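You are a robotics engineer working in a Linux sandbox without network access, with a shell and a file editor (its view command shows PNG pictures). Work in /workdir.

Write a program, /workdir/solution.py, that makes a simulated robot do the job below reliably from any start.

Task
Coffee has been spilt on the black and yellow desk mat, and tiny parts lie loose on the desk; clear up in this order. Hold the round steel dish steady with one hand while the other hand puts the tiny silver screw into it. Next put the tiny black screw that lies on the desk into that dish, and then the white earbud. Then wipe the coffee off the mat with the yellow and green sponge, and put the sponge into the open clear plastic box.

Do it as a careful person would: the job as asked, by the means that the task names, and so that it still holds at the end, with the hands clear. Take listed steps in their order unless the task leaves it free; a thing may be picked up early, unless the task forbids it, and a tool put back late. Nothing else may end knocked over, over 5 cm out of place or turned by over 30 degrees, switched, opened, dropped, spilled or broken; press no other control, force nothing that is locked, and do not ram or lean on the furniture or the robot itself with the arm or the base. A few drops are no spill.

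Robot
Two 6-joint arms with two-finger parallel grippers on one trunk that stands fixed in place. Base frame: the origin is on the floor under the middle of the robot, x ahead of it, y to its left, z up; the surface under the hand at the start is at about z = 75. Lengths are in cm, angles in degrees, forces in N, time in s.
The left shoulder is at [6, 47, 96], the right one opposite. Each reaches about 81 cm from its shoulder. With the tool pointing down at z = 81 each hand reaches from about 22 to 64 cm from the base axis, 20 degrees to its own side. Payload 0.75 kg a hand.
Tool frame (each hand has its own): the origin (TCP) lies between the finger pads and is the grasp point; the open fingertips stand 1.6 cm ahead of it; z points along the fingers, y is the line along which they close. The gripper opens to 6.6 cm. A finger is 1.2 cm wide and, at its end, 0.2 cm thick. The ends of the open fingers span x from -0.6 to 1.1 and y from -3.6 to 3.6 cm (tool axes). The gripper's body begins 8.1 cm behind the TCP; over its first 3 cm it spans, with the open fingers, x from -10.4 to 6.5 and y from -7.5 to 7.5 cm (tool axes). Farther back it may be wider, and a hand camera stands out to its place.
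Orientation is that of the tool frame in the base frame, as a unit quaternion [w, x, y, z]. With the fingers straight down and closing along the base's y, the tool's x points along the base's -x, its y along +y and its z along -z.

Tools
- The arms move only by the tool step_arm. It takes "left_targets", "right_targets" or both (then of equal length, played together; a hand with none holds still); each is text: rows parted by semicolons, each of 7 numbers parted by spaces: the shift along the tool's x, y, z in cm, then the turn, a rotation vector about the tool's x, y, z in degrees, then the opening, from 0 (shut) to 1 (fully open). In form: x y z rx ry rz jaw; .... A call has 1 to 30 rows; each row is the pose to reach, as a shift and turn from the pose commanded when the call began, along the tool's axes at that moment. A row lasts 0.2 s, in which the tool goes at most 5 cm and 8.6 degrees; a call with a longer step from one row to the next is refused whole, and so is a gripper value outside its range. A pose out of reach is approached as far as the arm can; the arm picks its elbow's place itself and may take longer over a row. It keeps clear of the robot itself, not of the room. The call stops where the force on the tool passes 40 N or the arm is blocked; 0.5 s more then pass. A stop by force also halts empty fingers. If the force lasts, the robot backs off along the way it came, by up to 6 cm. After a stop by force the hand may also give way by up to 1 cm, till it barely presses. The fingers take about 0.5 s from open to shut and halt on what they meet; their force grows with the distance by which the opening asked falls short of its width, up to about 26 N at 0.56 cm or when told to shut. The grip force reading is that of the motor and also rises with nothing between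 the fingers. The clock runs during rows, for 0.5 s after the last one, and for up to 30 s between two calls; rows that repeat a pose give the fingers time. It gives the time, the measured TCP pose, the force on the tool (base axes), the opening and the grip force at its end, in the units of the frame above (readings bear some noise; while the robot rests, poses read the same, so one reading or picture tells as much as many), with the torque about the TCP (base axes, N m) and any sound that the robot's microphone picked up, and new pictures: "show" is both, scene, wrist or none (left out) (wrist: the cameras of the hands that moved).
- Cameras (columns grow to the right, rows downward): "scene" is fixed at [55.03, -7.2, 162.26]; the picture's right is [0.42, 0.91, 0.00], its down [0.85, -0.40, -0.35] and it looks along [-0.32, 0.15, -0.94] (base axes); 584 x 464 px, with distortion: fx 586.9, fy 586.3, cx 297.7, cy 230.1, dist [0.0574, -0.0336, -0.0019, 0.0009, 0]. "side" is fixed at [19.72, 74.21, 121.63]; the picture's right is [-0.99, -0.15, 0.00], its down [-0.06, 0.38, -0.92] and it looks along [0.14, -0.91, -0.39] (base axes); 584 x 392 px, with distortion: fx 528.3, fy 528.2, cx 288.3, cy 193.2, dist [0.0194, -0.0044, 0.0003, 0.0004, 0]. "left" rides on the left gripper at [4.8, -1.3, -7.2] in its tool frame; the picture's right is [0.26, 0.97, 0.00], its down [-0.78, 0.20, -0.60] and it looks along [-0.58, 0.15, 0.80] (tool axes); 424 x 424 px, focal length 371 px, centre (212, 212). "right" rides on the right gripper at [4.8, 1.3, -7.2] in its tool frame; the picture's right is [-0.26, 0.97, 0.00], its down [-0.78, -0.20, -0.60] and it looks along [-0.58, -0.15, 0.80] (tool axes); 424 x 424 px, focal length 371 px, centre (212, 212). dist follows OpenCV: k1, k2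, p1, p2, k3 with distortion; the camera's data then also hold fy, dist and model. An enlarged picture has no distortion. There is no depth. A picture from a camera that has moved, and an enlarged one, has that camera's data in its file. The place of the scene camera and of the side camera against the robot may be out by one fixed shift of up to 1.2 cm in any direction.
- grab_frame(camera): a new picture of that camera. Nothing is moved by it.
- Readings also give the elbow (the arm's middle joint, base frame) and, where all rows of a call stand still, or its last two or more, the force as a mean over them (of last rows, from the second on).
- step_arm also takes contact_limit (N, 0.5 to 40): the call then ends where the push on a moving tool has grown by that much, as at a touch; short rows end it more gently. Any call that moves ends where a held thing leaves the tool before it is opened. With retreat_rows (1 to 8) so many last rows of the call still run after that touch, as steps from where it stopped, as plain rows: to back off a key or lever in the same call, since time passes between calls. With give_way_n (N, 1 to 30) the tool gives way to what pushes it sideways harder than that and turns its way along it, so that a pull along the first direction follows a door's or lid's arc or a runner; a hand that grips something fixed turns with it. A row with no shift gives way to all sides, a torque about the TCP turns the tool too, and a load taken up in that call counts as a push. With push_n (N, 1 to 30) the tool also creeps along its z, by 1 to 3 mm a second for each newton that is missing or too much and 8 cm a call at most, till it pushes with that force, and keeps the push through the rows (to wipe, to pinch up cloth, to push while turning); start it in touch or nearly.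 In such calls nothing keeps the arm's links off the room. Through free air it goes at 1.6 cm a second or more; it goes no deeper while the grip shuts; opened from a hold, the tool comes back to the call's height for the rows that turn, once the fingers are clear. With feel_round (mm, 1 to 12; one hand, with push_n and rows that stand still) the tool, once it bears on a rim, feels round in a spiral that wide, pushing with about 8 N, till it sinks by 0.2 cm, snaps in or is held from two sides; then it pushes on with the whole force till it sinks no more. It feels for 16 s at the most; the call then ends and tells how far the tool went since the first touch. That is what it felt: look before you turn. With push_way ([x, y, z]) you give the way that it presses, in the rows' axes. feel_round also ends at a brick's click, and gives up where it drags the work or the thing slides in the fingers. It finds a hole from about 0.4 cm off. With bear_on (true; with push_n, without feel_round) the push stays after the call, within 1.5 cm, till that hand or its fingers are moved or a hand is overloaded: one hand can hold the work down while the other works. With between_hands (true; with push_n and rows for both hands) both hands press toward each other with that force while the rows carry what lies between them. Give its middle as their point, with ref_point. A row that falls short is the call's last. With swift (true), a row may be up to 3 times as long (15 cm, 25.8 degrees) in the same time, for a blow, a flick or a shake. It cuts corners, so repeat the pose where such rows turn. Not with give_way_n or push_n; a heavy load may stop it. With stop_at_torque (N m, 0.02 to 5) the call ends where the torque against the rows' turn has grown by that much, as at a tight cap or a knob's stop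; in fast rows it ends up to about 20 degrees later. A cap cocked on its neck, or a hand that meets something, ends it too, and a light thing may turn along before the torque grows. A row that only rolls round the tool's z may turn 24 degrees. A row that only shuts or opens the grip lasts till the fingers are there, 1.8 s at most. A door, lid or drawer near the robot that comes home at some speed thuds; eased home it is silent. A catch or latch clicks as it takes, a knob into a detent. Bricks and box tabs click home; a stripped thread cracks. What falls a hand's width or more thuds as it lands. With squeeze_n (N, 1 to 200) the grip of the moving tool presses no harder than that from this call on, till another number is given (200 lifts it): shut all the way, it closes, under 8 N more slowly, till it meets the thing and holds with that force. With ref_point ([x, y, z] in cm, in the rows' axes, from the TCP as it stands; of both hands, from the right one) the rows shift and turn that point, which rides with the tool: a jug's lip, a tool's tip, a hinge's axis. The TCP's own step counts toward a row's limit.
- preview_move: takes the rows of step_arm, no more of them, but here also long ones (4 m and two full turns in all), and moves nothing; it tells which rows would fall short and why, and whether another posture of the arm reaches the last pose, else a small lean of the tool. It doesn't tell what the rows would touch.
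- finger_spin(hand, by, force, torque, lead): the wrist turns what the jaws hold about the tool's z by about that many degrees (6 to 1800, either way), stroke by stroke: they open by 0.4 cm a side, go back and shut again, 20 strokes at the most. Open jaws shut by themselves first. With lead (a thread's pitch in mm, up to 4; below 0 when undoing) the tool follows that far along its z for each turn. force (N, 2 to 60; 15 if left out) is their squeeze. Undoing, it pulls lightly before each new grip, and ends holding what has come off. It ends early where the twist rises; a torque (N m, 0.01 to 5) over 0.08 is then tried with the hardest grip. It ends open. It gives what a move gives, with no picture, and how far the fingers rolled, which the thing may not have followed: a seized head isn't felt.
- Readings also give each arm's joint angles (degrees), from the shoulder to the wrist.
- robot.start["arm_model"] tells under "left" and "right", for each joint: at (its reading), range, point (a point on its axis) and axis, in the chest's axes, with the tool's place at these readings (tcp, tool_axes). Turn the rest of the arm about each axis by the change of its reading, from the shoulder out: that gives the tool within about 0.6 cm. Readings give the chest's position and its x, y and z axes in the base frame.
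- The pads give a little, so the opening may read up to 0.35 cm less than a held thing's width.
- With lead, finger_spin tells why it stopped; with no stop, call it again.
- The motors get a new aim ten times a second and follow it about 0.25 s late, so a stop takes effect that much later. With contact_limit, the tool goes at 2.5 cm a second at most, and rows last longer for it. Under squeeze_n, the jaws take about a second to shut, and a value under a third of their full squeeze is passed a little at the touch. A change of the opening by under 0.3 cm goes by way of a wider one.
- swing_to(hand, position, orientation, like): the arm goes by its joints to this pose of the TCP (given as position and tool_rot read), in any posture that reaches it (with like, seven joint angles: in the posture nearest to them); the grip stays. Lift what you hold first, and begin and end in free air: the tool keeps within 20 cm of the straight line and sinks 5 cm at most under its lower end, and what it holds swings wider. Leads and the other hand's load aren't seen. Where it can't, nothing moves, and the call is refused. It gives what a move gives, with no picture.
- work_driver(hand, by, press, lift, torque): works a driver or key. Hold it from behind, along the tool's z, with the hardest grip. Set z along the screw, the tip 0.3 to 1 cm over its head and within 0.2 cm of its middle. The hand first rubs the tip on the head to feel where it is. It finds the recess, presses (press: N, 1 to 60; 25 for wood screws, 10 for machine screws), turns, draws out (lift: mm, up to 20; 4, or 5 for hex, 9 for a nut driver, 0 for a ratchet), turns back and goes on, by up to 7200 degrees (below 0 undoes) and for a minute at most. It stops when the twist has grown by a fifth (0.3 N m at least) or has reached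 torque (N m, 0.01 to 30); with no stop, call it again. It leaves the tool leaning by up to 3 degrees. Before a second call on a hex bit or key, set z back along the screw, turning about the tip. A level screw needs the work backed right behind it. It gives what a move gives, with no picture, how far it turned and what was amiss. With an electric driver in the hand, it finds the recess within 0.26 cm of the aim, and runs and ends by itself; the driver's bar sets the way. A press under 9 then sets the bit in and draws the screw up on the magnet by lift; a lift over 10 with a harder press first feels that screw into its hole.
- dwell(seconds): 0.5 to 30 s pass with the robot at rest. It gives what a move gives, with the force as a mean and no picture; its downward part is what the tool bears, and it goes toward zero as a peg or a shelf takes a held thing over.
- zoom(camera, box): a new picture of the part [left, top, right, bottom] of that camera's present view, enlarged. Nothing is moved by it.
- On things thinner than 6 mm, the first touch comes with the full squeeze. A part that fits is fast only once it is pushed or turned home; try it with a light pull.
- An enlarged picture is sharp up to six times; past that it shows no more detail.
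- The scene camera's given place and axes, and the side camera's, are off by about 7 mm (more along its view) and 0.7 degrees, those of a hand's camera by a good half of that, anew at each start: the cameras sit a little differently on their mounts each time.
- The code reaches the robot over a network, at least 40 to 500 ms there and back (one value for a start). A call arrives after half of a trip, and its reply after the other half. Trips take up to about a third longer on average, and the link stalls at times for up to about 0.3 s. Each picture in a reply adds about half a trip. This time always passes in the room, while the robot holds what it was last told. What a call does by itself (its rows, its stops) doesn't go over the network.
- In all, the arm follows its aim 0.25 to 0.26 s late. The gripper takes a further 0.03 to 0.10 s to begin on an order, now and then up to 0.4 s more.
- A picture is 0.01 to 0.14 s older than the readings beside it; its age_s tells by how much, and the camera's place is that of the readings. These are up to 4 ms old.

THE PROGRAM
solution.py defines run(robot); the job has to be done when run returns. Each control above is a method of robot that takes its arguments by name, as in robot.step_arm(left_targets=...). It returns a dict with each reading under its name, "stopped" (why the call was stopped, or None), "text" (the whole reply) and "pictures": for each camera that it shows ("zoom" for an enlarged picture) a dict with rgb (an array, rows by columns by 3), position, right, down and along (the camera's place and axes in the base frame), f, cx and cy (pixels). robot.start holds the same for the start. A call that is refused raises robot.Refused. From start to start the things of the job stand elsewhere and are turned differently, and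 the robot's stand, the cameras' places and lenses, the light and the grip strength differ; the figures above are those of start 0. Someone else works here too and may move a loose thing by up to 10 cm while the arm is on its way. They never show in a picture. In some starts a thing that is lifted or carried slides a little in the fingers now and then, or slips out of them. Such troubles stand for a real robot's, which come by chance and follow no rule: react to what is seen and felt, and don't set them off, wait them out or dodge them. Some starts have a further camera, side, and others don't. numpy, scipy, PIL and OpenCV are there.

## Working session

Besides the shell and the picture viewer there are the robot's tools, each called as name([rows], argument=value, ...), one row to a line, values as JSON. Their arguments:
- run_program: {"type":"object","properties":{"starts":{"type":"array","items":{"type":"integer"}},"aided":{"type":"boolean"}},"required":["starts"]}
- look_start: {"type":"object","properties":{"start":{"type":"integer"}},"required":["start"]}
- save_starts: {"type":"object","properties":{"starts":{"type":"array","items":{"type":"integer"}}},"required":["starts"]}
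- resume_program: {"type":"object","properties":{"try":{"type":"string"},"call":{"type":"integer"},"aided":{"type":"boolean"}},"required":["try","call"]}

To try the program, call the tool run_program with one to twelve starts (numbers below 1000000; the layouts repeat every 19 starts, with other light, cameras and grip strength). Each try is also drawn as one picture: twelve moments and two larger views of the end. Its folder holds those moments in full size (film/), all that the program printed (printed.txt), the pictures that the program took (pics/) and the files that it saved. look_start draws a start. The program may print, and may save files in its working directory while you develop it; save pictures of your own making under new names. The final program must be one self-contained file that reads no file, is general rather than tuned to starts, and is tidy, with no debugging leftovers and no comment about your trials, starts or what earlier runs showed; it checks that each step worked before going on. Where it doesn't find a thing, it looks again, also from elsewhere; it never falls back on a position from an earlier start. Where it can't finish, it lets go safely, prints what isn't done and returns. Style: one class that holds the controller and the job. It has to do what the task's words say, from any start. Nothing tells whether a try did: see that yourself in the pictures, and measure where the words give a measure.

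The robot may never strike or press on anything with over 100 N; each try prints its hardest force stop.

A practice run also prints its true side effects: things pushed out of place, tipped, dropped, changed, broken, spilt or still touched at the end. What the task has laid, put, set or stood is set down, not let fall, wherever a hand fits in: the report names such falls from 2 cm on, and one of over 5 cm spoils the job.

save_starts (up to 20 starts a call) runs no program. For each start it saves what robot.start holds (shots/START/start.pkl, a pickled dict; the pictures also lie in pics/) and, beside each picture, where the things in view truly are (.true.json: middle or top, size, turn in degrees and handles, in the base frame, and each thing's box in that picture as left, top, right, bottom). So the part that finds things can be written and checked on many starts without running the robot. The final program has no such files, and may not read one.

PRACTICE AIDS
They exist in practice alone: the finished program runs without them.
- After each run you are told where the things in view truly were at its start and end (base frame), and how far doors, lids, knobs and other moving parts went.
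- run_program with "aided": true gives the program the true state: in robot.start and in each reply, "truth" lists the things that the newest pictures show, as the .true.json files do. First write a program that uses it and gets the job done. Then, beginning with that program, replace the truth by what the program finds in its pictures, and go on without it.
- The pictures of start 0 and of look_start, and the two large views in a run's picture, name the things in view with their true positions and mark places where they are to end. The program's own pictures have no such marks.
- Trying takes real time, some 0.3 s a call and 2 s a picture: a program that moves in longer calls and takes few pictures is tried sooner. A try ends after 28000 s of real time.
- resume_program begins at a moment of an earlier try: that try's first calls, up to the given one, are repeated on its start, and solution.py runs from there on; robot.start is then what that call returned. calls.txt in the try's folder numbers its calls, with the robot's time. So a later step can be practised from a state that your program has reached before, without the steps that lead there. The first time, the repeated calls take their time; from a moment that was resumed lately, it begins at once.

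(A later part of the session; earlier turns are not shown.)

```bash
cd /workdir; cat src/d_find.py
```

```text
# ---------------------------------------------------------------- finding things

def tones(image):
    """Logarithms of the brightness, of red over green and of blue over green."""
    red, green, blue = np.moveaxis(np.log(image.astype(np.float32) + 5), -1, 0)
    return np.stack([green, red - green, blue - green], -1)


def wood_hue(views):
    """The commonest warm hue in one camera's pictures: that of the bare desk."""
    grid = grid_over(WORK_AREA, 0.5)
    colours = np.concatenate([image[seen] for image, seen in (plan_view(view, grid, DESK) for view in views)])
    hues = tones(colours[(colours[:, 1] > 90) & (colours.max(1) < 250)])[:, 1:]
    counts, reds, blues = np.histogram2d(*hues.T, bins=60, range=[(-0.15, 0.45), (-0.7, -0.1)])
    red, blue = np.unravel_index(np.argmax(blur(counts, 2)), counts.shape)
    return np.array([reds[red], blues[blue]]) + 0.005


def plan_tones(view, grid, z, coarsest=0.25):
    """Brightness, redness and blueness of a plan view, each against that of the bare desk."""
    light, red, blue = np.moveaxis(tones(view.rgb[::4, ::4]) - [0, *view.wood], -1, 0)
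    bare = is_wood(light - 5, red, blue)
    level = np.median(light[bare]) if bare.sum() > 100 else 5.0
    image, seen = plan_view(view, grid, z, coarsest)
    return *np.moveaxis(tones(image) - np.float32([level, *view.wood]), -1, 0), seen


def is_wood(light, red, blue):
    return (light > -0.9) & (abs(red) < 0.08) & (blue < 0.09) & (blue > -0.2)


def is_green(light, red, blue):
    return (light > -1.9) & (red < -0.25) & (red + blue < -0.15)


def is_coffee(light, red, blue):
    return red > np.where(light < -0.6, 0.15, 0.3)


def is_yellow(light, red, blue):
    return (light > -0.8) & (abs(red) < 0.2) & (blue < -0.35)


def is_black(light, red, blue):
    return (light < -0.6) & (abs(red + 0.1) < 0.2) & (blue > 0.03)


def is_white(light, red, blue):
    return (light > -0.6) & (blue - red > 0.13) & (red > -0.3) & (blue < 0.55)


def share_of(views, grid, z, test):
    """Which share of the views finds each place of the plan to pass the test, and where any view looks."""
    passed, count = np.zeros((2, *grid.shape[:2]), np.float32)
    for view in views:
        *colour, seen = plan_tones(view, grid, z)
        passed += seen & test(*colour)
        count += seen
    return passed / np.maximum(count, 1), count > 0


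def around(place, radius):
    return place[0] - radius, place[0] + radius, place[1] - radius, place[1] + radius


def blobs(mask, grid, least, most):
    """The places in each connected part of the mask whose area (square cm) lies in this range."""
    step = grid[1, 0, 0] - grid[0, 0, 0]
    _, labels, stats, _ = cv2.connectedComponentsWithStats(mask.astype(np.uint8))
    return [grid[labels == n] for n, area in enumerate(stats[:, 4] * step ** 2) if n and least < area < most]


def off_background(field, width):
    levels = np.clip(128 + 60 * field, 0, 255).astype(np.uint8)
    return field - blur(cv2.medianBlur(levels, int(width) | 1) - 127.5, 3) / 60


def sighting(shape, place, yaw, score, shade=0.0):
    return SimpleNamespace(shape=shape, place=np.array(place, float), yaw=float(yaw), score=float(score), shade=shade)


def merged(sightings):
    """One sighting for each place at which there are any, the best supported first."""
    groups = []
    for one in sorted(sightings, key=lambda one: -one.score):
        group = next((group for group in groups if length(group[0].place - one.place) < 0.7), [])
        if not group:
            groups.append(group)
        group.append(one)
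    found = []
    for group in groups:
        weights = np.array([one.score for one in group])
        ways = np.exp(1j * np.radians([one.yaw for one in group]))
        axis = np.sqrt(weights @ ways ** 2)
        yaw = np.angle(axis, deg=True) + 180 * ((weights @ ways / axis).real < 0)
        *place, shade = np.average([[*one.place, one.shade] for one in group], 0, weights)
        found.append(sighting(group[0].shape, place, yaw, weights.sum(), shade))
    return sorted(found, key=lambda one: -one.score)


@lru_cache
def screw_shape(yaw, step):
    """Plan of a screw whose head lies toward this yaw."""
    grid = grid_over((-1.08, 1.09, -1.08, 1.09), step)
    along, across = grid @ heading(yaw), abs(grid @ heading(yaw + 90))
    return blur((abs(along) < 0.78) & (across < np.where(along > 0.45, 0.3, 0.15)), 0.045 / step)


def screws_in(view, area):
    """The screws in a view: they stand out from the wood by being grey, dark or glinting."""

    def oddness(grid):
        light, red, blue, seen = plan_tones(view, grid, DESK + 0.25, 0.11)
        cm = 1 / (grid[1, 0, 0] - grid[0, 0, 0])
        shade = off_background(light, 1.6 * cm)
        odd = np.clip(off_background(blue - red, 1.6 * cm) + abs(shade) / 4, 0, 0.3).astype(np.float32) * seen
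        desk_edge = cv2.morphologyEx(cv2.blur(odd, (int(0.5 * cm), 1)), cv2.MORPH_OPEN, np.ones((1, int(3 * cm) | 1)))
        plain = is_wood(light, red, blue) & seen
        return np.maximum(odd - desk_edge, 0) * (blur(plain, 0.5 * cm) > 0.2), shade, plain

    grid, found = grid_over(area, 0.08), []
    for blob in blobs(blur(oddness(grid)[0], 1.2) > 0.1, grid, 0.2, 2.5):
        patch = grid_over(around(blob.mean(0), 1.7), 0.03)
        odd, shade, plain = oddness(patch)
        if plain.mean() < 0.5:
            continue
        fits = [(cv2.minMaxLoc(cv2.matchTemplate(odd, screw_shape(yaw, 0.03), cv2.TM_CCOEFF_NORMED))[1::2], yaw)
                for yaw in range(0, 360, 6)]
        (score, (j, i)), yaw = max(fits)
        shape = screw_shape(yaw, 0.03)
        window = np.s_[i:i + len(shape), j:j + len(shape)]
        place = patch[window].mean((0, 1))
        probes = place + np.array([(1.1, 0), (-1.1, 0), (-0.2, 0.55), (-0.2, -0.55)]) @ heading([yaw, yaw + 90])
        ends, flanks = sample(blur(plain, 3), (probes - patch[0, 0])[:, ::-1] / 0.03).reshape(2, 2)
        if score > 0.66 and ends.max() > 0.85 and flanks.min() > 0.5:
            found.append(sighting(SCREW, place, yaw, (score - 0.6) / 0.3, np.median(shade[window][shape > 0.7])))
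    return found


def find_screw(views, area, black):
    screws = merged([screw for view in views for screw in screws_in(view, area)])
    return next((screw for screw in screws if screw.score > 0.9 and (screw.shade < -0.68) == black), None)


def find_earbud(views, area):
    """A white ball, alone on the wood."""
    grid, found = grid_over(area, 0.1), []
    for view in views:
        light, red, blue, seen = plan_tones(view, grid, DESK + EARBUD_RADIUS)
        white = cv2.morphologyEx((seen & is_white(light, red, blue)).astype(np.uint8), cv2.MORPH_OPEN, disc(4))
        for blob in blobs(white, grid, 2.0, 8.0):
            ray = at_level(blob.mean(0), DESK + EARBUD_RADIUS) - view.place
            steepness = -ray[2] / length(ray)
            short, long = 2 * np.sqrt(np.linalg.eigvalsh(np.cov(blob.T)))
            misfit = abs(short - EARBUD_RADIUS) + abs(long * steepness - EARBUD_RADIUS)
            ring = abs(length(grid - blob.mean(0)) - long - 0.6) < 0.3
            if misfit < 0.45 and seen[ring].mean() > 0.8 and is_wood(light, red, blue)[ring].mean() > 0.5:
                found.append(sighting(EARBUD, blob.mean(0), 0, steepness * (1 - misfit)))
    return next(iter(merged(found)), None)


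def outline(size, corner, yaw=0.0, spacing=0.25):
    """Points round a rectangle with round corners, and the outward directions there."""
    points, normals = [], []
    middles = (np.array(size) / 2 - corner) * [(1, 1), (-1, 1), (-1, -1), (1, -1)]
    for quarter, (middle, following) in enumerate(zip(middles, np.roll(middles, -1, 0))):
        arc = heading(90 * (quarter + np.arange(0, 1, spacing / (corner * np.pi / 2))))
        side = np.linspace(middle, following, int(length(following - middle) / spacing), endpoint=False)
        outward = np.tile(heading(90 * (quarter + 1)), (len(side), 1))
        points += [middle + corner * arc, side + corner * outward]
        normals += [arc, outward]
    axes = np.array([heading(yaw), heading(yaw + 90)])
    return np.vstack(points) @ axes, np.vstack(normals) @ axes


def fit_outline(field, grid, shape, order):
    """Best place and yaw of an outline in a field of edges, given as complex directions raised to the order."""
    step = grid[1, 0, 0] - grid[0, 0, 0]
    half = int(length(shape.size) / 2 / step) + 2

    def misfit(guess):
        points, normals = outline(shape.size, shape.corner, guess[2])
        edges = sample(field, ((points + guess[:2] - grid[0, 0]) / step)[:, ::-1])
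        return -np.mean((edges * (normals @ [1, -1j]) ** order).real)

    guesses = []
    for yaw in range(0, 180, 4) if shape.size[0] > shape.size[1] else [0]:
        points, normals = outline(shape.size, shape.corner, yaw)
        kernel = np.zeros((2 * half + 1,) * 2, np.complex64)
        np.add.at(kernel, tuple(np.round(points / step + half).astype(int).T), (normals @ [1, 1j]) ** order)
        fit = sum(cv2.filter2D(part(field).astype(np.float32), -1, part(kernel).copy(), borderType=cv2.BORDER_CONSTANT)
                  for part in (np.real, np.imag))
        _, best, _, (j, i) = cv2.minMaxLoc(fit)
        guesses.append((best, *grid[i, j], yaw))
    guess = np.array(max(guesses)[1:])
    best = minimize(misfit, guess, method="Nelder-Mead",
                    options=dict(initial_simplex=[guess, *(guess + np.diag([0.15, 0.15, 2]))], xatol=0.02, fatol=1))
    return sighting(shape, best.x[:2], best.x[2], -best.fun)


def without(view, things):
    """The view with these things masked."""
    clear = view.clear.copy()
    for thing in things:
        points, normals = outline(thing.shape.size, thing.shape.corner, thing.yaw, 0.7)
        points = points + thing.place
        hull = np.vstack([at_level(points + 0.2 * normals, thing.shape.top),
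                          at_level(points - thing.shape.taper * normals, DESK)])
        hull = hull[(hull - view.place) @ view.axes[:, 2] > 1]
        if len(hull) > 2:
            cv2.fillConvexPoly(clear, cv2.convexHull(project(view, hull).astype(np.int32)), 0)
    return changed(view, clear=clear)


def slopes(field):
    down, right = np.gradient(blur(field, 0.8))
    return down + 1j * right


def find_rim(views, area, shape):
    """The rim of the dish or of the box: the edges that all views put at the same place at its height."""
    grid = grid_over(area, 0.12)
    total, count = 0, 0
    for view in views:
        light, red, blue, seen = plan_tones(view, grid, shape.top)
        seen = cv2.erode(seen.astype(np.uint8), disc(2))
        edges = slopes(light) ** 2 + (2 * slopes(blue - red)) ** 2
        if shape is BOX:
            edges *= cv2.erode(((light > -0.75) & (blue > -0.3)).astype(np.uint8), disc(1))
        total = total + seen * edges / (abs(edges) + shape.faint ** 2)
        count = count + seen
    found = fit_outline(total / np.maximum(count, 1), grid, shape, 2)
    return found if found.score > 0.4 else None


def find_sponge(views, area):
    grid = grid_over(area, 0.12)
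    green, seen = share_of(views, grid, SPONGE.top, is_green)
    edges = -slopes(blur_within(green > 0.4, seen, 1.0)) * cv2.erode(seen.astype(np.uint8), disc(2))
    found = fit_outline(edges / 0.3, grid, SPONGE, 1)
    return found if found.score > 0.42 else None


def shows_over_rim(view, dish, places):
    """Whether the camera can see these places on the floor of the dish."""
    rays = view.place - at_level(places, DISH_FLOOR)
    return length(places + rays[..., :2] / rays[..., 2:] * (DISH.top - DISH_FLOOR) - dish.place) < 6.6


def clutter_in(view, dish):
    """The area (square cm) of the dish's smooth floor that shows fine detail. Every part adds to it."""
    grid = grid_over(around(dish.place, 5), 0.06)
    light, _, _, seen = plan_tones(view, grid, DISH_FLOOR + 0.3)
    seen &= (length(grid - dish.place) < 4.4) & shows_over_rim(view, dish, grid)
    detail = blur(abs(blur(light, 1) - blur_within(light, seen, 3)) * seen, 2)
    return (seen & (detail > 0.025)).sum() * 0.06 ** 2


def lies_in(sponge, box):
    offset = sponge.place - box.place
    return abs(offset @ heading(box.yaw)) < 3.6 and abs(offset @ heading(box.yaw + 90)) < 1.8


def find_coffee(views, area):
    """The places in the largest brown patch that has the black and yellow of the mat all round it."""
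    grid = grid_over(area, 0.12)
    brown, yellow, black = (share_of(views, grid, MAT, test)[0] for test in (is_coffee, is_yellow, is_black))
    brown = cv2.morphologyEx((brown > 0.3).astype(np.uint8), cv2.MORPH_OPEN, disc(1))
    patches = []
    for blob in blobs(cv2.morphologyEx(brown, cv2.MORPH_CLOSE, disc(5)), grid, 0.15, 100):
        distance = cKDTree(blob).query(grid, distance_upper_bound=4.0)[0]
        if (yellow + black)[abs(distance - 0.9) < 0.4].mean() > 0.6 and (yellow[distance < 4.0] > 0.6).mean() > 0.1:
            patches.append(blob)
    return max(patches, key=len, default=None)
```

```bash
cd /workdir; cat src/m_job.py
```

```text
# ---------------------------------------------------------------- controller and job

class DeskJob:
    """A step that goes wrong raises RuntimeError: the hands let go and retreat, and the step is tried again."""

    def __init__(self, robot):
        self.robot = robot
        self.reading = robot.start
        self.scene = make_view(robot.start["pictures"]["scene"])
        self.left, self.right = self.arms = [self.make_arm("left", 1), self.make_arm("right", -1)]
        self.calibrated = False
        self.wood = {}                      # the desk's hue in each camera
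        self.things = {}                    # what stands on the desk
        self.loose = ["earbud", "black screw", "silver screw"]
        self.spots = {}                     # where each part was let go, from the middle of the dish
        self.clutter = np.inf               # what the dish showed before the present part
        self.doubted = np.full(2, np.inf)   # where a hand's camera last failed to confirm a thing
        self.coffee = None
        self.wiped = None                   # the area that has been wiped
        self.setbacks = 0                   # in the present step

    # -------- arm state

    def make_arm(self, name, side):
        model, chest = self.reading["arm_model"][name], np.array(self.reading["chest position"])
        axis, point = np.array(model["axis"])[JOINTS], np.array(model["point"])[JOINTS] + chest
        tcp, axes = self.read_tool(name)
        camera = make_view(self.reading["pictures"][name])
        at = np.radians(model["at"])[JOINTS]
        arm = SimpleNamespace(
            name=name, side=side, at=at, axis=axis / length(axis)[:, None], point=point, shoulder=point[1],
            tcp=model["tcp"] + chest, tool_axes=squared_up(np.transpose(model["tool_axes"])),
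            camera_place=(camera.place - tcp) @ axes, camera_axes=axes.T @ camera.axes,
            offset=np.zeros(6), aim=at.copy(), opening=OPEN, hold=None, easy_yaw=-45.0 * side)
        return changed(arm, home=parking_pose(arm, self.scene.place))

    def read_tool(self, name):
        w, x, y, z = self.reading[name + "_tool_rot"]
        return np.array(self.reading[name + "_position"], float), Rotation.from_quat([x, y, z, w]).as_matrix()

    def motors(self, arm):
        coarse = np.radians(self.reading[arm.name + "_joint angles"])[JOINTS]
        return inverse(arm, *self.read_tool(arm.name), coarse)

    def pose(self, arm):
        tcp, axes, _ = forward(arm, self.motors(arm) + arm.offset)
        return pose_from(tcp + axes @ TIP, axes, arm.easy_yaw)

    def width(self, arm):
        return self.reading[arm.name + "_grip_width"]

    def force(self, arm):
        return self.reading[arm.name + "_grasp_force"]

    def other(self, arm):
        return self.right if arm is self.left else self.left

    # -------- motion

    def send(self, arm, aims, openings, **options):
        """One call, with a row for each aim of the joints. False where it ended early for a harmless reason."""
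        origin, origin_axes, _ = forward(arm, arm.aim + JOINT_SAG)
        rows = []
        for aim, opening in zip(aims, openings):
            tcp, axes, _ = forward(arm, aim + JOINT_SAG)
            row = np.r_[(tcp - origin) @ origin_axes, np.degrees(turn_vector(origin_axes.T @ axes)), opening / OPEN]
            rows.append(" ".join(f"{value:.4f}" for value in row))
        self.reading = self.robot.step_arm(**{arm.name + "_targets": "; ".join(rows)}, **options)
        stop = self.reading["stopped"]
        arm.aim = self.motors(arm) - JOINT_SAG if stop else aims[-1]
        arm.opening = openings[-1]
        if stop and "left the tool" not in stop and self.pose(arm)[2] > DESK + 0.7:
            raise RuntimeError(stop)
        return not stop

    def play(self, arm, goals, opening, free):
        """Run through these joint angles. Every joint is led by the lag that its friction causes."""
        angles = self.motors(arm)
        lead, aims = arm.aim - angles, []
        for goal in goals:
            wanted = np.clip(lead + 12 * (goal - angles), -JOINT_LAG, JOINT_LAG)
            most = 0.7 * JOINT_LAG + 0.3 * abs(lead)
            lead, angles = lead + np.clip(wanted - lead, -most, most), goal
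            aims.append(angles + lead)
        arrived = self.send(arm, aims, [opening] * len(aims))
        if arrived and free:
            reached = self.motors(arm)
            arm.aim = reached + np.clip(lead + 0.25 * (angles - reached), -1.2 * JOINT_LAG, 1.2 * JOINT_LAG)
        return arrived

    def move(self, arm, *path, speed=2.2, opening=None, free=True):
        """Follow straight lines through the poses, easing in and out; speed is in cm a row."""
        here, knots, marks = self.pose(arm), [self.motors(arm)], [0.0]
        for pose in path:
            way, twist = length((pose - here).reshape(2, 3))
            count = int(max(way / 5, twist / 12)) + 1
            for knot in np.linspace(here, pose, count + 1)[1:]:
                knot = within_reach(arm, knot)
                axes = axes_of(knot)
                knots.append(inverse(arm, knot[:3] - axes @ TIP, axes, knots[-1] + arm.offset) - arm.offset)
                marks.append(marks[-1] + max(way / speed, twist / min(5.0, 4 * speed), 1e-3) / count)
            here = pose
        pace = np.cumsum(np.r_[0.1, 0.3, 0.6, np.ones(max(0, int(marks[-1]) - 1)), 0.6, 0.3, 0.1])
        goals = np.transpose([np.interp(pace / pace[-1] * marks[-1], marks, joint) for joint in np.transpose(knots)])
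        opening = arm.opening if opening is None else opening
        return all(self.play(arm, part, opening, free) for part in np.array_split(goals, (len(goals) + 29) // 30))

    def grip(self, arm, opening, squeeze=200, free=True):
        """Move the fingers. A free arm first drops its lead, which would make it creep."""
        for _ in range(3):
            aim = self.motors(arm) if free else arm.aim
            if self.send(arm, [aim] * 3, [arm.opening, opening, opening], squeeze_n=squeeze):
                break

    def pinch(self, arm, sink):
        """Shut the fingers on the desk, sinking by this much. A quick or hard pinch can shoot a screw away."""
        tcp, axes, _ = forward(arm, arm.aim)
        lower = inverse(arm, tcp - [0, 0, sink], axes, arm.aim)
        self.send(arm, [*np.linspace(arm.aim, lower, 16)] + [lower] * 12, [*np.linspace(arm.opening, 0, 24)] + [0.0] * 4,
                  squeeze_n=9)

    def withdraw(self, arm):
        """Draw the fingers out the way they went in."""
        if self.pose(arm)[2] < HOVER - 0.5:
            self.move(arm, backed_to(self.pose(arm), HOVER + 0.5), speed=1.0)

    def hover(self, arm, pose, opening=None, height=HOVER):
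        """Go over the top of everything to a place from which the fingers can slide down into the pose."""
        here, goal = self.pose(arm), backed_to(pose, height)
        self.move(arm, at_height(here, max(here[2], CRUISE - 2)), at_height(goal, max(height + 3, CRUISE)), opening=opening)
        self.move(arm, goal, speed=1.0)

    def descend(self, arm, pose):
        """Go down in two stages, so that the second starts from a known lag."""
        above = backed_to(pose, pose[2] + 1.5)
        self.move(arm, above, speed=1.0)
        if length((self.pose(arm) - above)[:3]) > 1.3:
            raise RuntimeError(f"the {arm.name} hand did not get to its place")
        self.move(arm, pose, speed=0.6, free=False)

    def park(self, arm):
        self.withdraw(arm)
        here = self.pose(arm)
        if length((here - arm.home)[:3]) > 5:
            self.move(arm, at_height(here, max(here[2], CRUISE + 2)), arm.home)

    # -------- cameras

    def placed(self, view):
        """The view with all that is known by now about its camera."""
        view = changed(view, wood=self.wood.get(view.camera))
        if view.camera == "scene":
            return changed(view, place=self.scene.place, axes=self.scene.axes)
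        return mounted(view, getattr(self, view.camera))

    def past_arms(self, view):
        """The view at its true place, with the arms that stand in it masked."""
        view = self.placed(view)
        for arm in self.arms:
            if arm.name != view.camera:
                balls = arm_at(arm, self.pose(arm), round(self.width(arm), 1))
                depths = (balls[:, :3] - view.place) @ view.axes[:, 2]
                for pixel, depth, radius in zip(project(view, balls[:, :3]), depths, balls[:, 3] + 1):
                    if depth > 5:
                        cv2.circle(view.clear, pixel.astype(int).tolist(), int(radius / depth * view.focal[0]), 0, -1)
        return view

    def hand_view(self, arm):
        view = make_view(self.robot.grab_frame(camera=arm.name)["pictures"][arm.name])
        view = changed(view, place=arm.camera_place, axes=arm.camera_axes, camera=arm.name, motors=self.motors(arm))
        for side, backs in product((-1, 1), ((0, 5), (5, 7), (7, 9))):
            corners = np.vstack([finger_section(side, self.width(arm), back) for back in backs])
            cv2.fillConvexPoly(view.clear, cv2.convexHull(project(view, corners).astype(np.int32)), 0)
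        return self.past_arms(changed(view, clear=cv2.erode(view.clear, disc(4))))

    def scene_view(self, box):
        picture = self.robot.zoom(camera="scene", box=[int(edge) for edge in box])["pictures"]["zoom"]
        return self.past_arms(changed(make_view(picture), camera="scene"))

    def scene_close_up(self, area):
        size = np.array(self.scene.rgb.shape[1::-1])
        pixels = project(self.scene, poses_from(area[:2], area[2:], [DESK, BOX.top]))
        first = np.clip(pixels.min(0), 0, size - 80)
        return self.scene_view([*first, *np.clip(pixels.max(0), first + 80, size)])

    def scene_tiles(self):
        """Enlarged, overlapping parts of the scene picture that cover the work area."""
        size = np.array(self.scene.rgb.shape[1::-1])
        tile = (size + 50) // 3
        pixels = project(self.scene, at_level(grid_over(WORK_AREA, 1.0), DESK)).reshape(-1, 2)
        corners = [np.array(share) * (size - tile) for share in product((0, 0.5, 1), repeat=2)]
        return [self.scene_view([*corner, *(corner + tile)]) for corner in corners
                if np.all((pixels > corner + 8) & (pixels < corner + tile - 8), 1).sum() > 40]

    # -------- calibration

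    def tour(self, arm):
        """Pictures of the arm's half of the desk from many sides, other ones after each setback."""
        detour = 2.5 * heading(140 * self.setbacks) * (self.setbacks > 0)
        views = []
        for stop in ((33, 30, 99, 0, 0, -10), (46, 26, 96, 0, -12, -100), (44, 17, 88, 12, 12, -125),
                     (33, 13, 98, 8, 0, -25), (40, 4, 92, -8, 14, -75), (32, 2, 92, 0, 12, -5),
                     (38, 9, 85, -18, 18, -40), (35, 15, 93, 0, 8, 55)):
            self.move(arm, shifted(stop, *detour) * [1, arm.side, 1, 1, arm.side, arm.side], opening=OPEN)
            self.reading = self.robot.dwell(seconds=0.5)
            views.append(self.hand_view(arm))
        self.move(arm, arm.home)
        return views

    def calibrate(self, tiles, tours):
        """Fit joint offsets and camera places so that all views agree on the desk top."""
        grid = grid_over(WORK_AREA, GRAIN_STEP)
        textures, seen = zip(*(grain(tile, grid) for tile in tiles))
        reference = (np.sum(textures, 0) / np.maximum(np.sum(seen, 0), 1)).astype(np.float32)
        bare = cv2.blur(share_of(tiles, grid, DESK, is_wood)[0], (31, 31))
        mounts = [fit_fingertips(views, arm.camera_place, arm.camera_axes) for arm, views in zip(self.arms, tours)]
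        matches = [[], []]
        for found, views in zip(matches, tours):
            for view in views:
                match = register(view, grid, reference)
                if match is not None:
                    rays, places = match
                    on_wood = sample(bare, (places - grid[0, 0])[:, ::-1] / GRAIN_STEP) > 0.5
                    found.append((view, rays, at_level(places, DESK) - self.scene.place, np.where(on_wood, DESK, MAT)))
        if min(map(len, matches)) < 3:
            raise RuntimeError("the cameras could not be matched to each other")
        spread = np.r_[[1.0] * 3, [0.012] * 3, ([0.02] * 3 + [0.04] * 3 + [0.02] * 3 + [0.005] * 3) * 2]

        def fitted(arm, mount, values):
            twist = turn(values[9:])
            return dict(offset=values[:6], camera_axes=twist @ arm.camera_axes,
                        camera_place=TIP + twist @ (mount - TIP) + values[6:9])

        def landing(place, rays, levels):
            return place[:2] + rays[:, :2] * ((levels - place[2]) / rays[:, 2])[:, None]

        def misfit(scaled):
            values, gaps = scaled * spread, []
            for arm, mount, found, part in zip(self.arms, mounts, matches, values[6:].reshape(2, 12)):
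                arm = changed(arm, **fitted(arm, mount, part))
                for view, rays, scene_rays, levels in found:
                    view = mounted(view, arm)
                    gaps.append(landing(view.place, rays @ view.axes.T, levels)
                                - landing(self.scene.place + values[:3], scene_rays @ turn(values[3:6]).T, levels))
            gaps = np.concatenate(gaps).ravel()
            return np.r_[gaps / 0.12 / (1 + (gaps / 0.08) ** 2) ** 0.3, scaled]

        values = least_squares(misfit, np.zeros(len(spread))).x * spread
        self.scene = changed(self.scene, place=self.scene.place + values[:3], axes=turn(values[3:6]) @ self.scene.axes)
        for arm, mount, part in zip(self.arms, mounts, values[6:].reshape(2, 12)):
            vars(arm).update(fitted(arm, mount, part))
        self.calibrated = True
```

```bash
cd /workdir; cat src/n_steps.py
```

```text
    # -------- the map of the desk

    def survey(self):
        """Look the desk over with all cameras and map what is on it."""
        tours = [self.tour(arm) for arm in self.arms]
        tiles = self.scene_tiles()
        if not self.calibrated:
            self.wood = {views[0].camera: wood_hue(views) for views in (tiles, *tours)}
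            self.calibrate([self.placed(tile) for tile in tiles], tours)
        self.chart([self.placed(view) for view in tiles + tours[0] + tours[1]])

    def chart(self, views):
        found = {"dish": find_rim(views, WORK_AREA, DISH), "box": find_rim(views, WORK_AREA, BOX),
                 "sponge": find_sponge(views, WORK_AREA)}
        views = [without(view, filter(None, found.values())) for view in views]
        self.coffee = find_coffee(views, self.wiped or WORK_AREA)
        for name in self.loose:
            if name == "earbud":
                found[name] = find_earbud(views, WORK_AREA)
            else:
                found[name] = find_screw(views, WORK_AREA, black=name == "black screw")
            views = [without(view, filter(None, [found[name]])) for view in views]
        self.things = {name: thing for name, thing in found.items() if thing}
        print("chart", {n: (t.place, round(t.yaw), round(t.score, 2)) for n, t in self.things.items()}, self.coffee is not None and (self.coffee.mean(0), len(self.coffee)))  #DEV

    def thing(self, name):
        if name not in self.things:
            raise RuntimeError(f"the {name} is not in sight")
        return self.things[name]

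    def look_at(self, place, radius, *arms):
        return [self.scene_close_up(around(place, radius)), *map(self.hand_view, arms)]

    def has_moved(self, name, *arms):
        """Whether the cameras clearly show the dish or the box in a new place, which is then mapped."""
        thing = self.thing(name)
        found = find_rim(self.look_at(thing.place, 19, *arms), around(thing.place, 19), thing.shape)
        print("follow", name, found and (found.place - thing.place, round(found.yaw - thing.yaw), found.score))  #DEV
        if found and found.score > 0.55 and 0.6 < length(found.place - thing.place) < 12:
            self.things[name] = found
        return self.things[name] is not thing

    def confirmed(self, name, seen):
        """A thing as the hand over it sees it. Unseen, it counts only once a second survey has found it there."""
        thing = self.thing(name)
        print("seen", seen and (seen.place - thing.place, round(seen.yaw - thing.yaw), seen.score, seen.shade))  #DEV
        if seen and length(seen.place - thing.place) < 1.2 and abs(np.sin(np.radians(seen.yaw - thing.yaw))) < 0.5:
            return seen
        if length(thing.place - self.doubted) < 0.6:
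            return thing
        self.doubted = thing.place
        raise RuntimeError(f"the {name} is not seen where it was")

    # -------- planning

    def choose(self, arm, poses, costs, opening, ignore=(), balls=NO_BALLS):
        """The cheapest of the poses that is in reach and has room, and its cost."""
        poses[:, 5] = (poses[:, 5] - arm.easy_yaw + 180) % 360 - 180 + arm.easy_yaw
        twist = abs(poses[:, 5] - arm.easy_yaw)
        costs = np.where((stretch(arm, poses) < REACH - 0.6) & (twist < 125), costs + (twist / 100) ** 2, np.inf)
        best = None, np.inf
        for batch in np.array_split(np.argsort(costs), len(costs) // 400 + 1):
            if costs[batch[0]] >= best[1]:
                break
            body = arm_at(arm, poses[batch], opening)
            bulky = body[:, body[0, :, 3] > 0]
            backed = bulky - 7 * at_level(axes_of(poses[batch])[:, None, :, 2], 0)
            hard = np.min([(bulky[..., 2] - bulky[..., 3]).min(1) - DESK - 3, gap_to_balls(body, balls),
                           gap_to_balls(backed, balls)], 0)
            room = np.min([hard, *(gap_to_thing(body, thing) + SPONGE_GIVE * (thing.shape is SPONGE)
                                   for name, thing in self.things.items() if name not in ignore)], 0)
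            total = np.where((hard > -0.3) & (room > -1), costs[batch] + 10 * np.maximum(0.8 - room, 0) ** 2, np.inf)
            if total.min() < best[1]:
                best = poses[batch[np.argmin(total)]], total.min()
        return best

    def plan_pick(self, arm, name, balls=NO_BALLS):
        """Pose, cost and opening for gripping a part that lies on the desk."""
        part, plans = self.thing(name), []
        for opening, extra in ((3.4, 1.0), (4.4, 0.0)) if part.shape is EARBUD else ((1.3, 1.0), (2.0, 0.0)):
            if part.shape is EARBUD:
                poses = poses_from([part.place], [DESK + EARBUD_RADIUS], leans(40, 4), range(0, 360, 20))
                poses[:, :3] += 0.65 * axes_of(poses)[..., 2]
                poses[:, 2] = np.maximum(poses[:, 2], resting_on(poses, opening, DESK + 0.2)[:, 2])
                costs, ease = extra, (20, 14)
            else:
                skews = np.add.outer([0, 180], range(-30, 31, 10)).ravel()
                poses = poses_from([part.place + 0.5 * heading(part.yaw)], [DESK + 0.3], leans(32, 4), part.yaw + skews)
                poses[:, :3] += 0.3 * axes_of(poses)[..., 2]
                poses = resting_on(poses, opening, DESK)
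                costs, ease = extra + (((poses[:, 5] - part.yaw + 90) % 180 - 90) / 20) ** 2, (14, 10)
            costs = costs + (np.degrees(np.arcsin(abs(axes_of(poses)[:, 2, :2]))) / ease).sum(1) ** 2
            plans.append((*self.choose(arm, poses, costs, opening, [name], balls), opening))
        return min(plans, key=lambda plan: plan[1])

    def plan_drop(self, arm, yaw, opening, balls=NO_BALLS):
        """Pose and cost for letting a part go just over the floor of the dish."""
        dish = self.thing("dish")
        spots = np.vstack([[0, 0], 2.6 * heading(np.arange(0, 360, 45))])
        poses = poses_from(dish.place + spots, [DISH_FLOOR], leans(42, 7), yaw + np.arange(-120, 121, 30))
        poses = resting_on(poses, opening, DISH_FLOOR + 0.45)
        offsets = poses[:, :2] - dish.place
        costs = (length(poses[:, 3:5]) / 25) ** 2 + (length(offsets) / 4) ** 2 + ((poses[:, 5] - yaw) / 150) ** 2
        costs += ~shows_over_rim(self.scene, dish, poses[:, :2])
        for spot in self.spots.values():
            costs += np.maximum(2.6 - length(offsets - spot), 0) ** 2
        ring = heading(np.arange(0, 360, 5))
        wall = np.vstack([at_level(dish.place + radius * ring, z) for radius, z in ((7.3, DISH.top), (6.6, DISH_FLOOR + 1))])
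        return self.choose(arm, poses, costs, opening, ["dish"], np.vstack([at_level(wall, 0.8), balls]))

    def plan_holds(self, arm):
        """Poses and costs for pinching the rim of the dish at various places on the arm's side."""
        for way in arm.side * np.array([90, 120, 60, 150, 30]):
            rim = self.thing("dish").place + 7.25 * heading(way)
            poses = poses_from([rim], [DISH.top - 0.1], [RIM_LEAN * heading(way)], [way - 90, way + 90])
            poses[:, :3] += axes_of(poses)[..., 2]
            pose, cost = self.choose(arm, poses, abs(heading(way)[0]), RIM_OPENING, ["dish"])
            if pose is not None:
                yield pose, cost

    def plan_stowing(self, name, steadied):
        """Choose the hand that takes the part, its poses, and where the other hand holds the dish."""
        best = SimpleNamespace(cost=np.inf)
        for least, arm in sorted(((self.plan_pick(arm, name)[1], arm) for arm in self.arms), key=lambda pair: pair[0]):
            helper = self.other(arm)
            for hold, hold_cost in self.plan_holds(helper) if steadied else [(None, 0)]:
                if least + hold_cost >= best.cost:
                    continue
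                balls = arm_at(helper, hold, RIM_OPENING) + [0, 0, 0, 1.3] if steadied else NO_BALLS
                pick, pick_cost, opening = self.plan_pick(arm, name, balls)
                drop, drop_cost = (None, np.inf) if pick is None else self.plan_drop(arm, pick[5], opening, balls)
                if hold_cost + pick_cost + drop_cost >= best.cost:
                    continue
                over_pick, over_drop = backed_to(pick, HOVER), backed_to(drop, HOVER)
                busy = swept_by(arm, [arm.home, at_height(over_pick, CRUISE), pick, over_pick, over_drop, drop,
                                      at_height(over_drop, CRUISE + 2), arm.home], opening)
                if gap_to_balls(busy, balls) > -0.8:
                    best = SimpleNamespace(cost=hold_cost + pick_cost + drop_cost, arm=arm, pick=pick, opening=opening,
                                           drop=drop, hold=hold, busy=busy)
        if best.cost == np.inf:
            raise RuntimeError(f"neither hand can bring the {name} to the dish")
        print("plan", name, best.arm.name, best.pick, best.opening, best.drop, best.hold, round(best.cost, 1))  #DEV
        return best

    def watch(self, arm, place, busy):
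        """Have the idle hand keep a place in view, from beside the space that the other arm needs."""
        ways, distances, tilts = poses_from(range(0, 360, 10), [30, 35, 40, 45], [0, 10, 20, 30]).T
        poses = np.c_[np.zeros((len(ways), 3)), -tilts[:, None] * heading(ways), ways]
        axes = axes_of(poses)
        eye = at_level(place, DESK + 3) - distances[:, None] * (axes @ arm.camera_axes @ [0, -0.22, 1])
        poses[:, :3] = eye - axes @ (arm.camera_place - TIP)
        aside = (poses[:, 0] > 24) & ((poses[:, 1] - place[1]) * arm.side > 0)
        costs = np.where(aside, (distances - 30) / 10 + tilts / 15, np.inf)
        pose = self.choose(arm, poses, costs, OPEN, (), busy + [0, 0, 0, 3])[0]
        print("watch", pose)  #DEV
        self.move(arm, arm.home if pose is None else pose, opening=OPEN)

    # -------- the small parts

    def holds(self, arm):
        least, most = arm.hold.widths
        return least <= self.width(arm) <= most and self.force(arm) > 1.5

    def carry(self, arm, *path, speed=1.3, free=True):
        for pose in path:
            for _ in range(ATTEMPTS):
                arrived = self.move(arm, pose, speed=speed, free=free)
                print("carry", self.pose(arm), self.width(arm), self.reading[arm.name + "_grasp_force"], self.reading["stopped"])  #DEV
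                if not self.holds(arm):
                    raise RuntimeError(f"the {arm.hold.name} is not in the fingers")
                if arrived:
                    break
            else:
                raise RuntimeError(f"the {arm.hold.name} keeps slipping")

    def hold_dish(self, arm, pose):
        self.hover(arm, pose, RIM_OPENING)
        if self.has_moved("dish", arm):
            raise RuntimeError("the dish has been moved")
        self.descend(arm, pose)
        arm.hold = SimpleNamespace(name="dish", pose=pose, opening=RIM_OPENING, widths=(0.05, 1.2))
        self.grip(arm, 0.0, squeeze=7)
        print("dish", self.pose(arm) - pose, self.width(arm), self.force(arm))  #DEV
        if not self.holds(arm):
            raise RuntimeError("the fingers missed the rim of the dish")

    def pick_up(self, arm, name, pose, opening):
        part = self.thing(name)
        self.hover(arm, pose, opening)
        if not self.other(arm).hold and self.has_moved("dish", self.other(arm)):
            raise RuntimeError("the dish has been moved")
        view = without(self.hand_view(arm), [thing for thing in self.things.values() if thing is not part])
        area = around(part.place, 5)
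        if part.shape is EARBUD:
            pose = shifted(pose, *(self.confirmed(name, find_earbud([view], area)).place - part.place))
            self.descend(arm, pose)
            arm.hold = SimpleNamespace(name=name, pose=shifted(pose, z=0.2), opening=opening, widths=(0.6, 3.0))
            self.grip(arm, 0.0, squeeze=12)
        else:
            hidden = not in_sight(view, at_level(part.place + heading(np.arange(0, 360, 45)), DESK)).all()
            seen = min(screws_in(view, area), key=lambda screw: length(screw.place - part.place),
                       default=part if hidden else None)
            skid = 0.2 * heading(bearing(pose[:2] - arm.shoulder[:2]))      # of the fingertips, as they bear down
            pose = shifted(pose, *(self.confirmed(name, seen).place - part.place - skid))
            self.descend(arm, shifted(pose, z=-PRELOAD - 0.08 * self.setbacks))
            print("touch", self.pose(arm) - pose)  #DEV
            self.hand_view(arm)  #DEV
            arm.hold = SimpleNamespace(name=name, pose=shifted(pose, z=0.2), opening=opening, widths=(0.13, 1.7))
            self.pinch(arm, 1.5 * (pose[2] - resting_on(pose, 0.3, DESK)[2]))
        print("gripped", self.pose(arm) - pose, self.width(arm), self.force(arm))  #DEV
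        if not self.holds(arm):
            raise RuntimeError(f"the fingers missed the {name}")
        del self.things[name]

    def set_into_dish(self, arm, pose):
        helper, opening = self.other(arm), arm.hold.opening
        for _ in range(4):
            for height in (DISH.top + 1.8, HOVER + 0.8):
                path = [backed_to(self.pose(arm), height), backed_to(pose, height)]
                if "box" not in self.things or gap_to_thing(swept_by(arm, path, opening), self.things["box"]) > 0.5:
                    break
            self.carry(arm, *path)
            if helper.hold and not self.holds(helper):
                raise RuntimeError("the dish is no longer held")
            if helper.hold or not self.has_moved("dish", helper):
                break
            pose = self.plan_drop(arm, pose[5], opening)[0]
            if pose is None:
                raise RuntimeError("the dish has been moved out of reach")
            self.watch(helper, pose[:2], swept_by(arm, [path[-1], backed_to(pose, HOVER), pose], opening))
        self.carry(arm, backed_to(pose, pose[2] + 1.3), speed=1.0)
        self.carry(arm, pose, speed=0.6, free=False)
        self.spots[arm.hold.name] = pose[:2] - self.thing("dish").place
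        arm.hold = None
        self.grip(arm, self.width(arm) + 1.0)

    def dish_clutter(self):
        self.has_moved("dish")
        dish = self.thing("dish")
        return clutter_in(self.scene_close_up(around(dish.place, 9)), dish)

    def stow(self, name, steadied=False):
        """Put a part into the dish. It is in once the dish shows it, or once it was let go there and is off the desk."""
        left_in_dish = name in self.spots and name not in self.things
        if name in self.things:
            self.spots.pop(name, None)
            self.clutter = min(self.clutter, self.dish_clutter())
            plan = self.plan_stowing(name, steadied)
            if steadied:
                self.hold_dish(self.other(plan.arm), plan.hold)
            else:
                self.watch(self.other(plan.arm), self.thing("dish").place, plan.busy)
            self.pick_up(plan.arm, name, plan.pick, plan.opening)
            self.set_into_dish(plan.arm, plan.drop)
            self.clear_hands()
        print("clutter", self.clutter, self.dish_clutter())  #DEV
        if not left_in_dish and self.dish_clutter() < self.clutter + 0.6:
            raise RuntimeError(f"the {name} is not in sight")
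        self.loose.remove(name)
        self.clutter = np.inf

    # -------- the sponge

    def take_sponge(self, arm, yaw):
        """The sponge is as wide as the open hand: one finger goes down first and nudges it in under the other."""
        sponge = self.thing("sponge")
        self.hover(arm, np.r_[sponge.place - 4 * heading(yaw), DESK, 0, 0, yaw], OPEN, HOVER + 2.5)
        seen = self.confirmed("sponge", find_sponge([self.hand_view(arm)], around(sponge.place, 12)))
        yaw = aligned(yaw, seen.yaw)
        middle = seen.place + SPONGE_OFFSET * heading(yaw)
        del self.things["sponge"]

        def tilted(side, angle, out, z):
            across = side * heading(yaw + 90)
            reach, rise = OPEN / 2 * heading(angle)
            return np.r_[middle + across * (OPEN / 2 + out - reach), z + rise, across * angle, yaw]

        def way_in(side):
            brink = SPONGE.top - 0.6
            stages = (14, 0.6, brink), (14, -0.2, brink), (0, -0.7, brink), (0, -1.0, SPONGE_GRIP)
            return np.array([tilted(side, *stage) for stage in stages])

        def room(side):
            gaps = [gap_to_thing(hand_at(way_in(side), OPEN), thing).min() for thing in self.things.values()]
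            liking = 0.1 * heading(yaw + 90)[1] * side * arm.side * (-1) ** self.setbacks
            return min(*gaps, 1.0, REACH - stretch(arm, way_in(side)).max()) + liking

        first, *rest = way_in(max((-1, 1), key=room))
        print("room", room(-1), room(1))  #DEV
        self.move(arm, at_height(first, HOVER + 0.8), speed=1.3)
        self.move(arm, shifted(first, z=1.5), speed=1.0)
        self.move(arm, first, speed=0.6)
        self.move(arm, *rest, speed=0.6)
        arm.hold = SimpleNamespace(name="sponge", pose=shifted(rest[-1], z=1.8), opening=OPEN, widths=(2.0, 5.8))
        self.grip(arm, 0.0, squeeze=9)
        self.carry(arm, shifted(rest[-1], z=2.5))

    def wipe(self, arm, depth):
        centre = (self.coffee.min(0) + self.coffee.max(0)) / 2
        near, far = (np.r_[centre + [SPONGE_OFFSET, side * arm.side * STROKE], SPONGE_GRIP - depth, 0, 0, 0]
                     for side in (-1, 1))
        height = max(self.pose(arm)[2], near[2] + 2.6)
        path = swept_by(arm, [self.pose(arm), at_height(near, height)], OPEN)
        if any(gap_to_thing(path[path[:, 2] < height + 1], thing) < 3 for thing in self.things.values()):
            height = max(height, BOX.top + 3)
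            self.carry(arm, at_height(self.pose(arm), height))
        self.carry(arm, at_height(near, height), shifted(near, z=1.4))
        self.wiped = self.wiped or around(centre, 9)
        self.carry(arm, near, far, near, far, near, speed=0.8, free=False)

    def over_box(self, arm):
        """The pose for letting the sponge go: any deeper, and the open fingers would jam in the rim."""
        box = self.thing("box")
        yaw = aligned(arm.easy_yaw, box.yaw)
        return np.r_[box.place + SPONGE_OFFSET * heading(yaw), BOX.top - 0.1, -20 * heading(yaw), yaw]

    def bring_to_box(self, arm):
        height = BOX.top + 4.2
        level = at_height(self.over_box(arm) * [1, 1, 1, 0, 0, 1], height)
        self.carry(arm, at_height(self.pose(arm), height), level)

    def inspect_mat(self, arm):
        """Look for coffee that is left."""
        helper, middle = self.other(arm), self.coffee.mean(0)
        views = self.look_at(middle, 14, helper)
        print("cover", [in_sight(v, at_level(self.coffee, MAT)).mean() for v in views])  #DEV
        if np.any([in_sight(view, at_level(self.coffee, MAT)) for view in views], 0).mean() < 0.9:
            raise RuntimeError("the wiped place is hidden by the arm")
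        self.coffee = find_coffee(views, self.wiped)
        print("coffee", self.coffee is not None and (self.coffee.mean(0), len(self.coffee)))  #DEV

    def set_into_box(self, arm):
        for _ in range(4):
            if not self.has_moved("box", self.other(arm)):
                break
            self.bring_to_box(arm)
        pose = self.over_box(arm)
        self.carry(arm, shifted(pose, z=1.5), pose, speed=0.8)
        arm.hold.pose = pose
        self.let_go(arm)

    def inspect_box(self, arm):
        box = self.thing("box")
        pose = self.over_box(arm)
        self.hover(arm, at_height(shifted(pose, *(-3 * heading(pose[5]))) * [1, 1, 1, 0, 0, 1], CRUISE), OPEN, CRUISE)
        seen = find_sponge([self.hand_view(arm)], around(box.place, 12))
        print("boxed", seen and (seen.place - box.place, round(seen.yaw - box.yaw), seen.score))  #DEV
        if not seen or not lies_in(seen, box):
            raise RuntimeError("the sponge does not lie in the box")

    def mop_up(self):
        box, sponge = self.thing("box"), self.thing("sponge")
        if self.coffee is None and not self.wiped:
            raise RuntimeError("the coffee is not in sight")
        if not lies_in(sponge, box):
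            spill = sponge.place if self.coffee is None else self.coffee.mean(0)
            arm = min(self.arms, key=lambda arm: length([sponge.place, spill, box.place] - arm.shoulder[:2]).max())
            yaw = aligned(arm.easy_yaw, sponge.yaw)
            stops = [np.r_[sponge.place + shift * heading(yaw), z, lean * heading(yaw + 90), yaw]
                     for shift, z, lean in ((-4, CRUISE, 0), (1, HOVER, 14), (1, HOVER, -14), (1, SPONGE_GRIP, 0))]
            stops += [np.r_[spill, HOVER, 0, 0, 0], at_height(self.over_box(arm), CRUISE) * [1, 1, 1, 0, 0, 1]]
            self.watch(self.other(arm), (box.place + spill) / 2, swept_by(arm, stops, OPEN))
            self.take_sponge(arm, yaw)
            for depth in (0.2, 0.4, 0.6, 0.8):
                if self.coffee is not None:
                    self.wipe(arm, depth)
                self.bring_to_box(arm)
                if self.coffee is not None:
                    self.inspect_mat(arm)
                if self.coffee is None:
                    break
            else:
                raise RuntimeError("coffee is left on the mat")
            self.set_into_box(arm)
            self.inspect_box(arm)
            self.clear_hands()
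        if self.coffee is not None:
            raise RuntimeError("coffee is left on the mat")

    # -------- the whole job

    def let_go(self, arm):
        """Open the hand. The sponge may cling to the open fingers, so they feel for it and open again."""
        hold = arm.hold
        self.grip(arm, hold.opening)
        for _ in range(5 if hold.name == "sponge" else 0):
            print("let go", self.pose(arm) - hold.pose, self.width(arm))  #DEV
            self.grip(arm, 4.5)
            if not self.holds(arm):
                break
            self.move(arm, shifted(self.pose(arm), z=0.3), speed=0.6)
            self.grip(arm, OPEN)
        arm.hold = None

    def clear_hands(self):
        """Put back what a hand still holds and park both arms; the hand on the dish goes last."""
        for arm in sorted(self.arms, key=lambda arm: bool(arm.hold) and arm.hold.name == "dish"):
            if arm.hold and not self.holds(arm):
                arm.hold = None
            if arm.hold:
                here, home = self.pose(arm), arm.hold.pose
                if length((here - home)[:2]) > 2:
                    height = max(here[2], HOVER + 2 * (arm.hold.name == "sponge"))
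                    self.move(arm, backed_to(here, height), backed_to(home, height), speed=1.3)
                if arm.hold.name != "dish":
                    self.descend(arm, home)
                self.let_go(arm)
            self.park(arm)

    def succeeds(self, *actions):
        try:
            for action in actions:
                action()
        except (RuntimeError, ValueError, cv2.error, self.robot.Refused) as setback:
            print("Setback:", setback)
            print(__import__("traceback").format_exc() if type(setback) is not RuntimeError else "")  #DEV
            return False
        return True

    def attempt(self, step):
        """Try a step till it has worked, after each setback from a fresh map of the desk."""
        for setbacks in range(ATTEMPTS):
            self.setbacks = setbacks
            fresh_start = [self.clear_hands, self.survey] if setbacks or not self.calibrated else []
            if self.succeeds(*fresh_start, step):
                return True
        return False

    def run(self):
        steps = {"put the silver screw into the steadied dish": lambda: self.stow("silver screw", steadied=True),
                 "put the black screw into the dish": lambda: self.stow("black screw"),
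                 "put the earbud into the dish": lambda: self.stow("earbud"),
                 "wipe up the coffee and put the sponge into the box": self.mop_up}
        for text, step in list(steps.items()):
            if not self.attempt(step):
                break
            del steps[text]
        for _ in range(3):
            if self.succeeds(self.clear_hands):
                break
        print("Not done: " + "; ".join(steps) if steps else "The desk is cleared.")


def run(robot):
    DeskJob(robot).run()
```

```bash
cd /workdir/dev; cat build.py tail_log.py tail_job.py tail_fault.py ed.py o.sh; ls ../runs | tail -12
```

```text
import glob,sys
src=''.join(open(f).read() for f in sorted(glob.glob('/workdir/src/[a-y]_*.py')))
open('/workdir/dev/sol.py','w').write(src)
if len(sys.argv)==1: src=''.join(l for l in src.splitlines(True) if not l.rstrip().endswith('#DEV'))
for t in sys.argv[1:]: src+=open('/workdir/dev/'+t).read()
open('/workdir/solution.py','w').write(src)


import pickle, sys, traceback, zlib
class Logged:
    def __init__(s, r):
        s.r = r; s.start = r.start; s.Refused = r.Refused; s.log = [('start', {}, r.start)]
    def __getattr__(s, n):
        def f(**k):
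            try: r = getattr(s.r, n)(**k)
            except s.Refused as e:
                s.log.append((n, k, {'refused': str(e)})); raise
            s.log.append((n, k, r)); return r
        return f
def run(robot):
    import builtins
    L = Logged(robot); out = open('out.txt', 'w'); old = builtins.print
    np.set_printoptions(precision=2, suppress=True, linewidth=170)
    def pr(*a, **k): old('[%d]' % (len(L.log) - 1), *a, file=out, flush=True)
    builtins.print = pr
    try: main(L)
    except Exception: pr(traceback.format_exc()); old('CRASH')
    finally:
        builtins.print = old; pickle.dump(L.log, open('log.pkl', 'wb'))
def snap(j,p,cam='side',r=45):
    if cam not in j.robot.start['pictures']: return
    v=make_view(j.robot.start['pictures'][cam]); u=project(v,np.array(p[:3],float)); h,w=v.rgb.shape[:2]
    u=np.clip(u,r,[w-r,h-r])
    j.robot.zoom(camera=cam,box=[int(x) for x in (*(u-r),*(u+r))])
def main(robot):
    DeskJob(robot).run()
def main(robot):
    rng=np.random.default_rng(int(abs(sum(robot.start['left_position'])*100))); carry=DeskJob.carry
    when={'silver screw':rng.integers(1,3),'black screw':rng.integers(1,3),'earbud':rng.integers(1,3),'sponge':rng.choice([1,1,5,8,9,9,10])}; n={k:0 for k in when}
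    def faulty(j,arm,*path,**k):
        for pose in path:
            name=arm.hold.name
            if n[name]==when[name]:
                s=rng.uniform(0,.8); j.move(arm,j.pose(arm)*(1-s)+pose*s,speed=1.)
                j.grip(arm,OPEN if name=='sponge' else j.width(arm)+1); j.grip(arm,0.,squeeze=9)
                print('FAULT',name,n[name],j.pose(arm)[:3],j.width(arm),[(t['centre'],t.get('tilt')) for t in j.reading['truth'] if t['name'].split()[-1]==name.split()[-1]])
            n[name]+=1; carry(j,arm,pose,**k)
    DeskJob.carry=faulty
    DeskJob(robot).run()
def edit(p,*pairs):
    p='/workdir/src/'+p; s=open(p).read()
    for a,b in pairs:
        assert s.count(a)==1,(p,a,s.count(a)); s=s.replace(a,b)
    open(p,'w').write(s)
def between(p,a,b,new):
    p='/workdir/src/'+p; s=open(p).read(); i=s.index(a); k=s.index(b,i) if b else len(s); open(p,'w').write(s[:i]+new+s[k:])
sed 's/array(//g; s/np.float[0-9]*(//g; s/\([0-9]\.[0-9][0-9]\)[0-9]*/\1/g; s/  */ /g; s/[()]//g' /workdir/runs/$1/out.txt
034_start710657
034_start80469
034_start813240
034_start949441
035_start148723
036_start148723
037_start107581
037_start115943
037_start212446
037_start451484
037_start72315
037_start918320
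```

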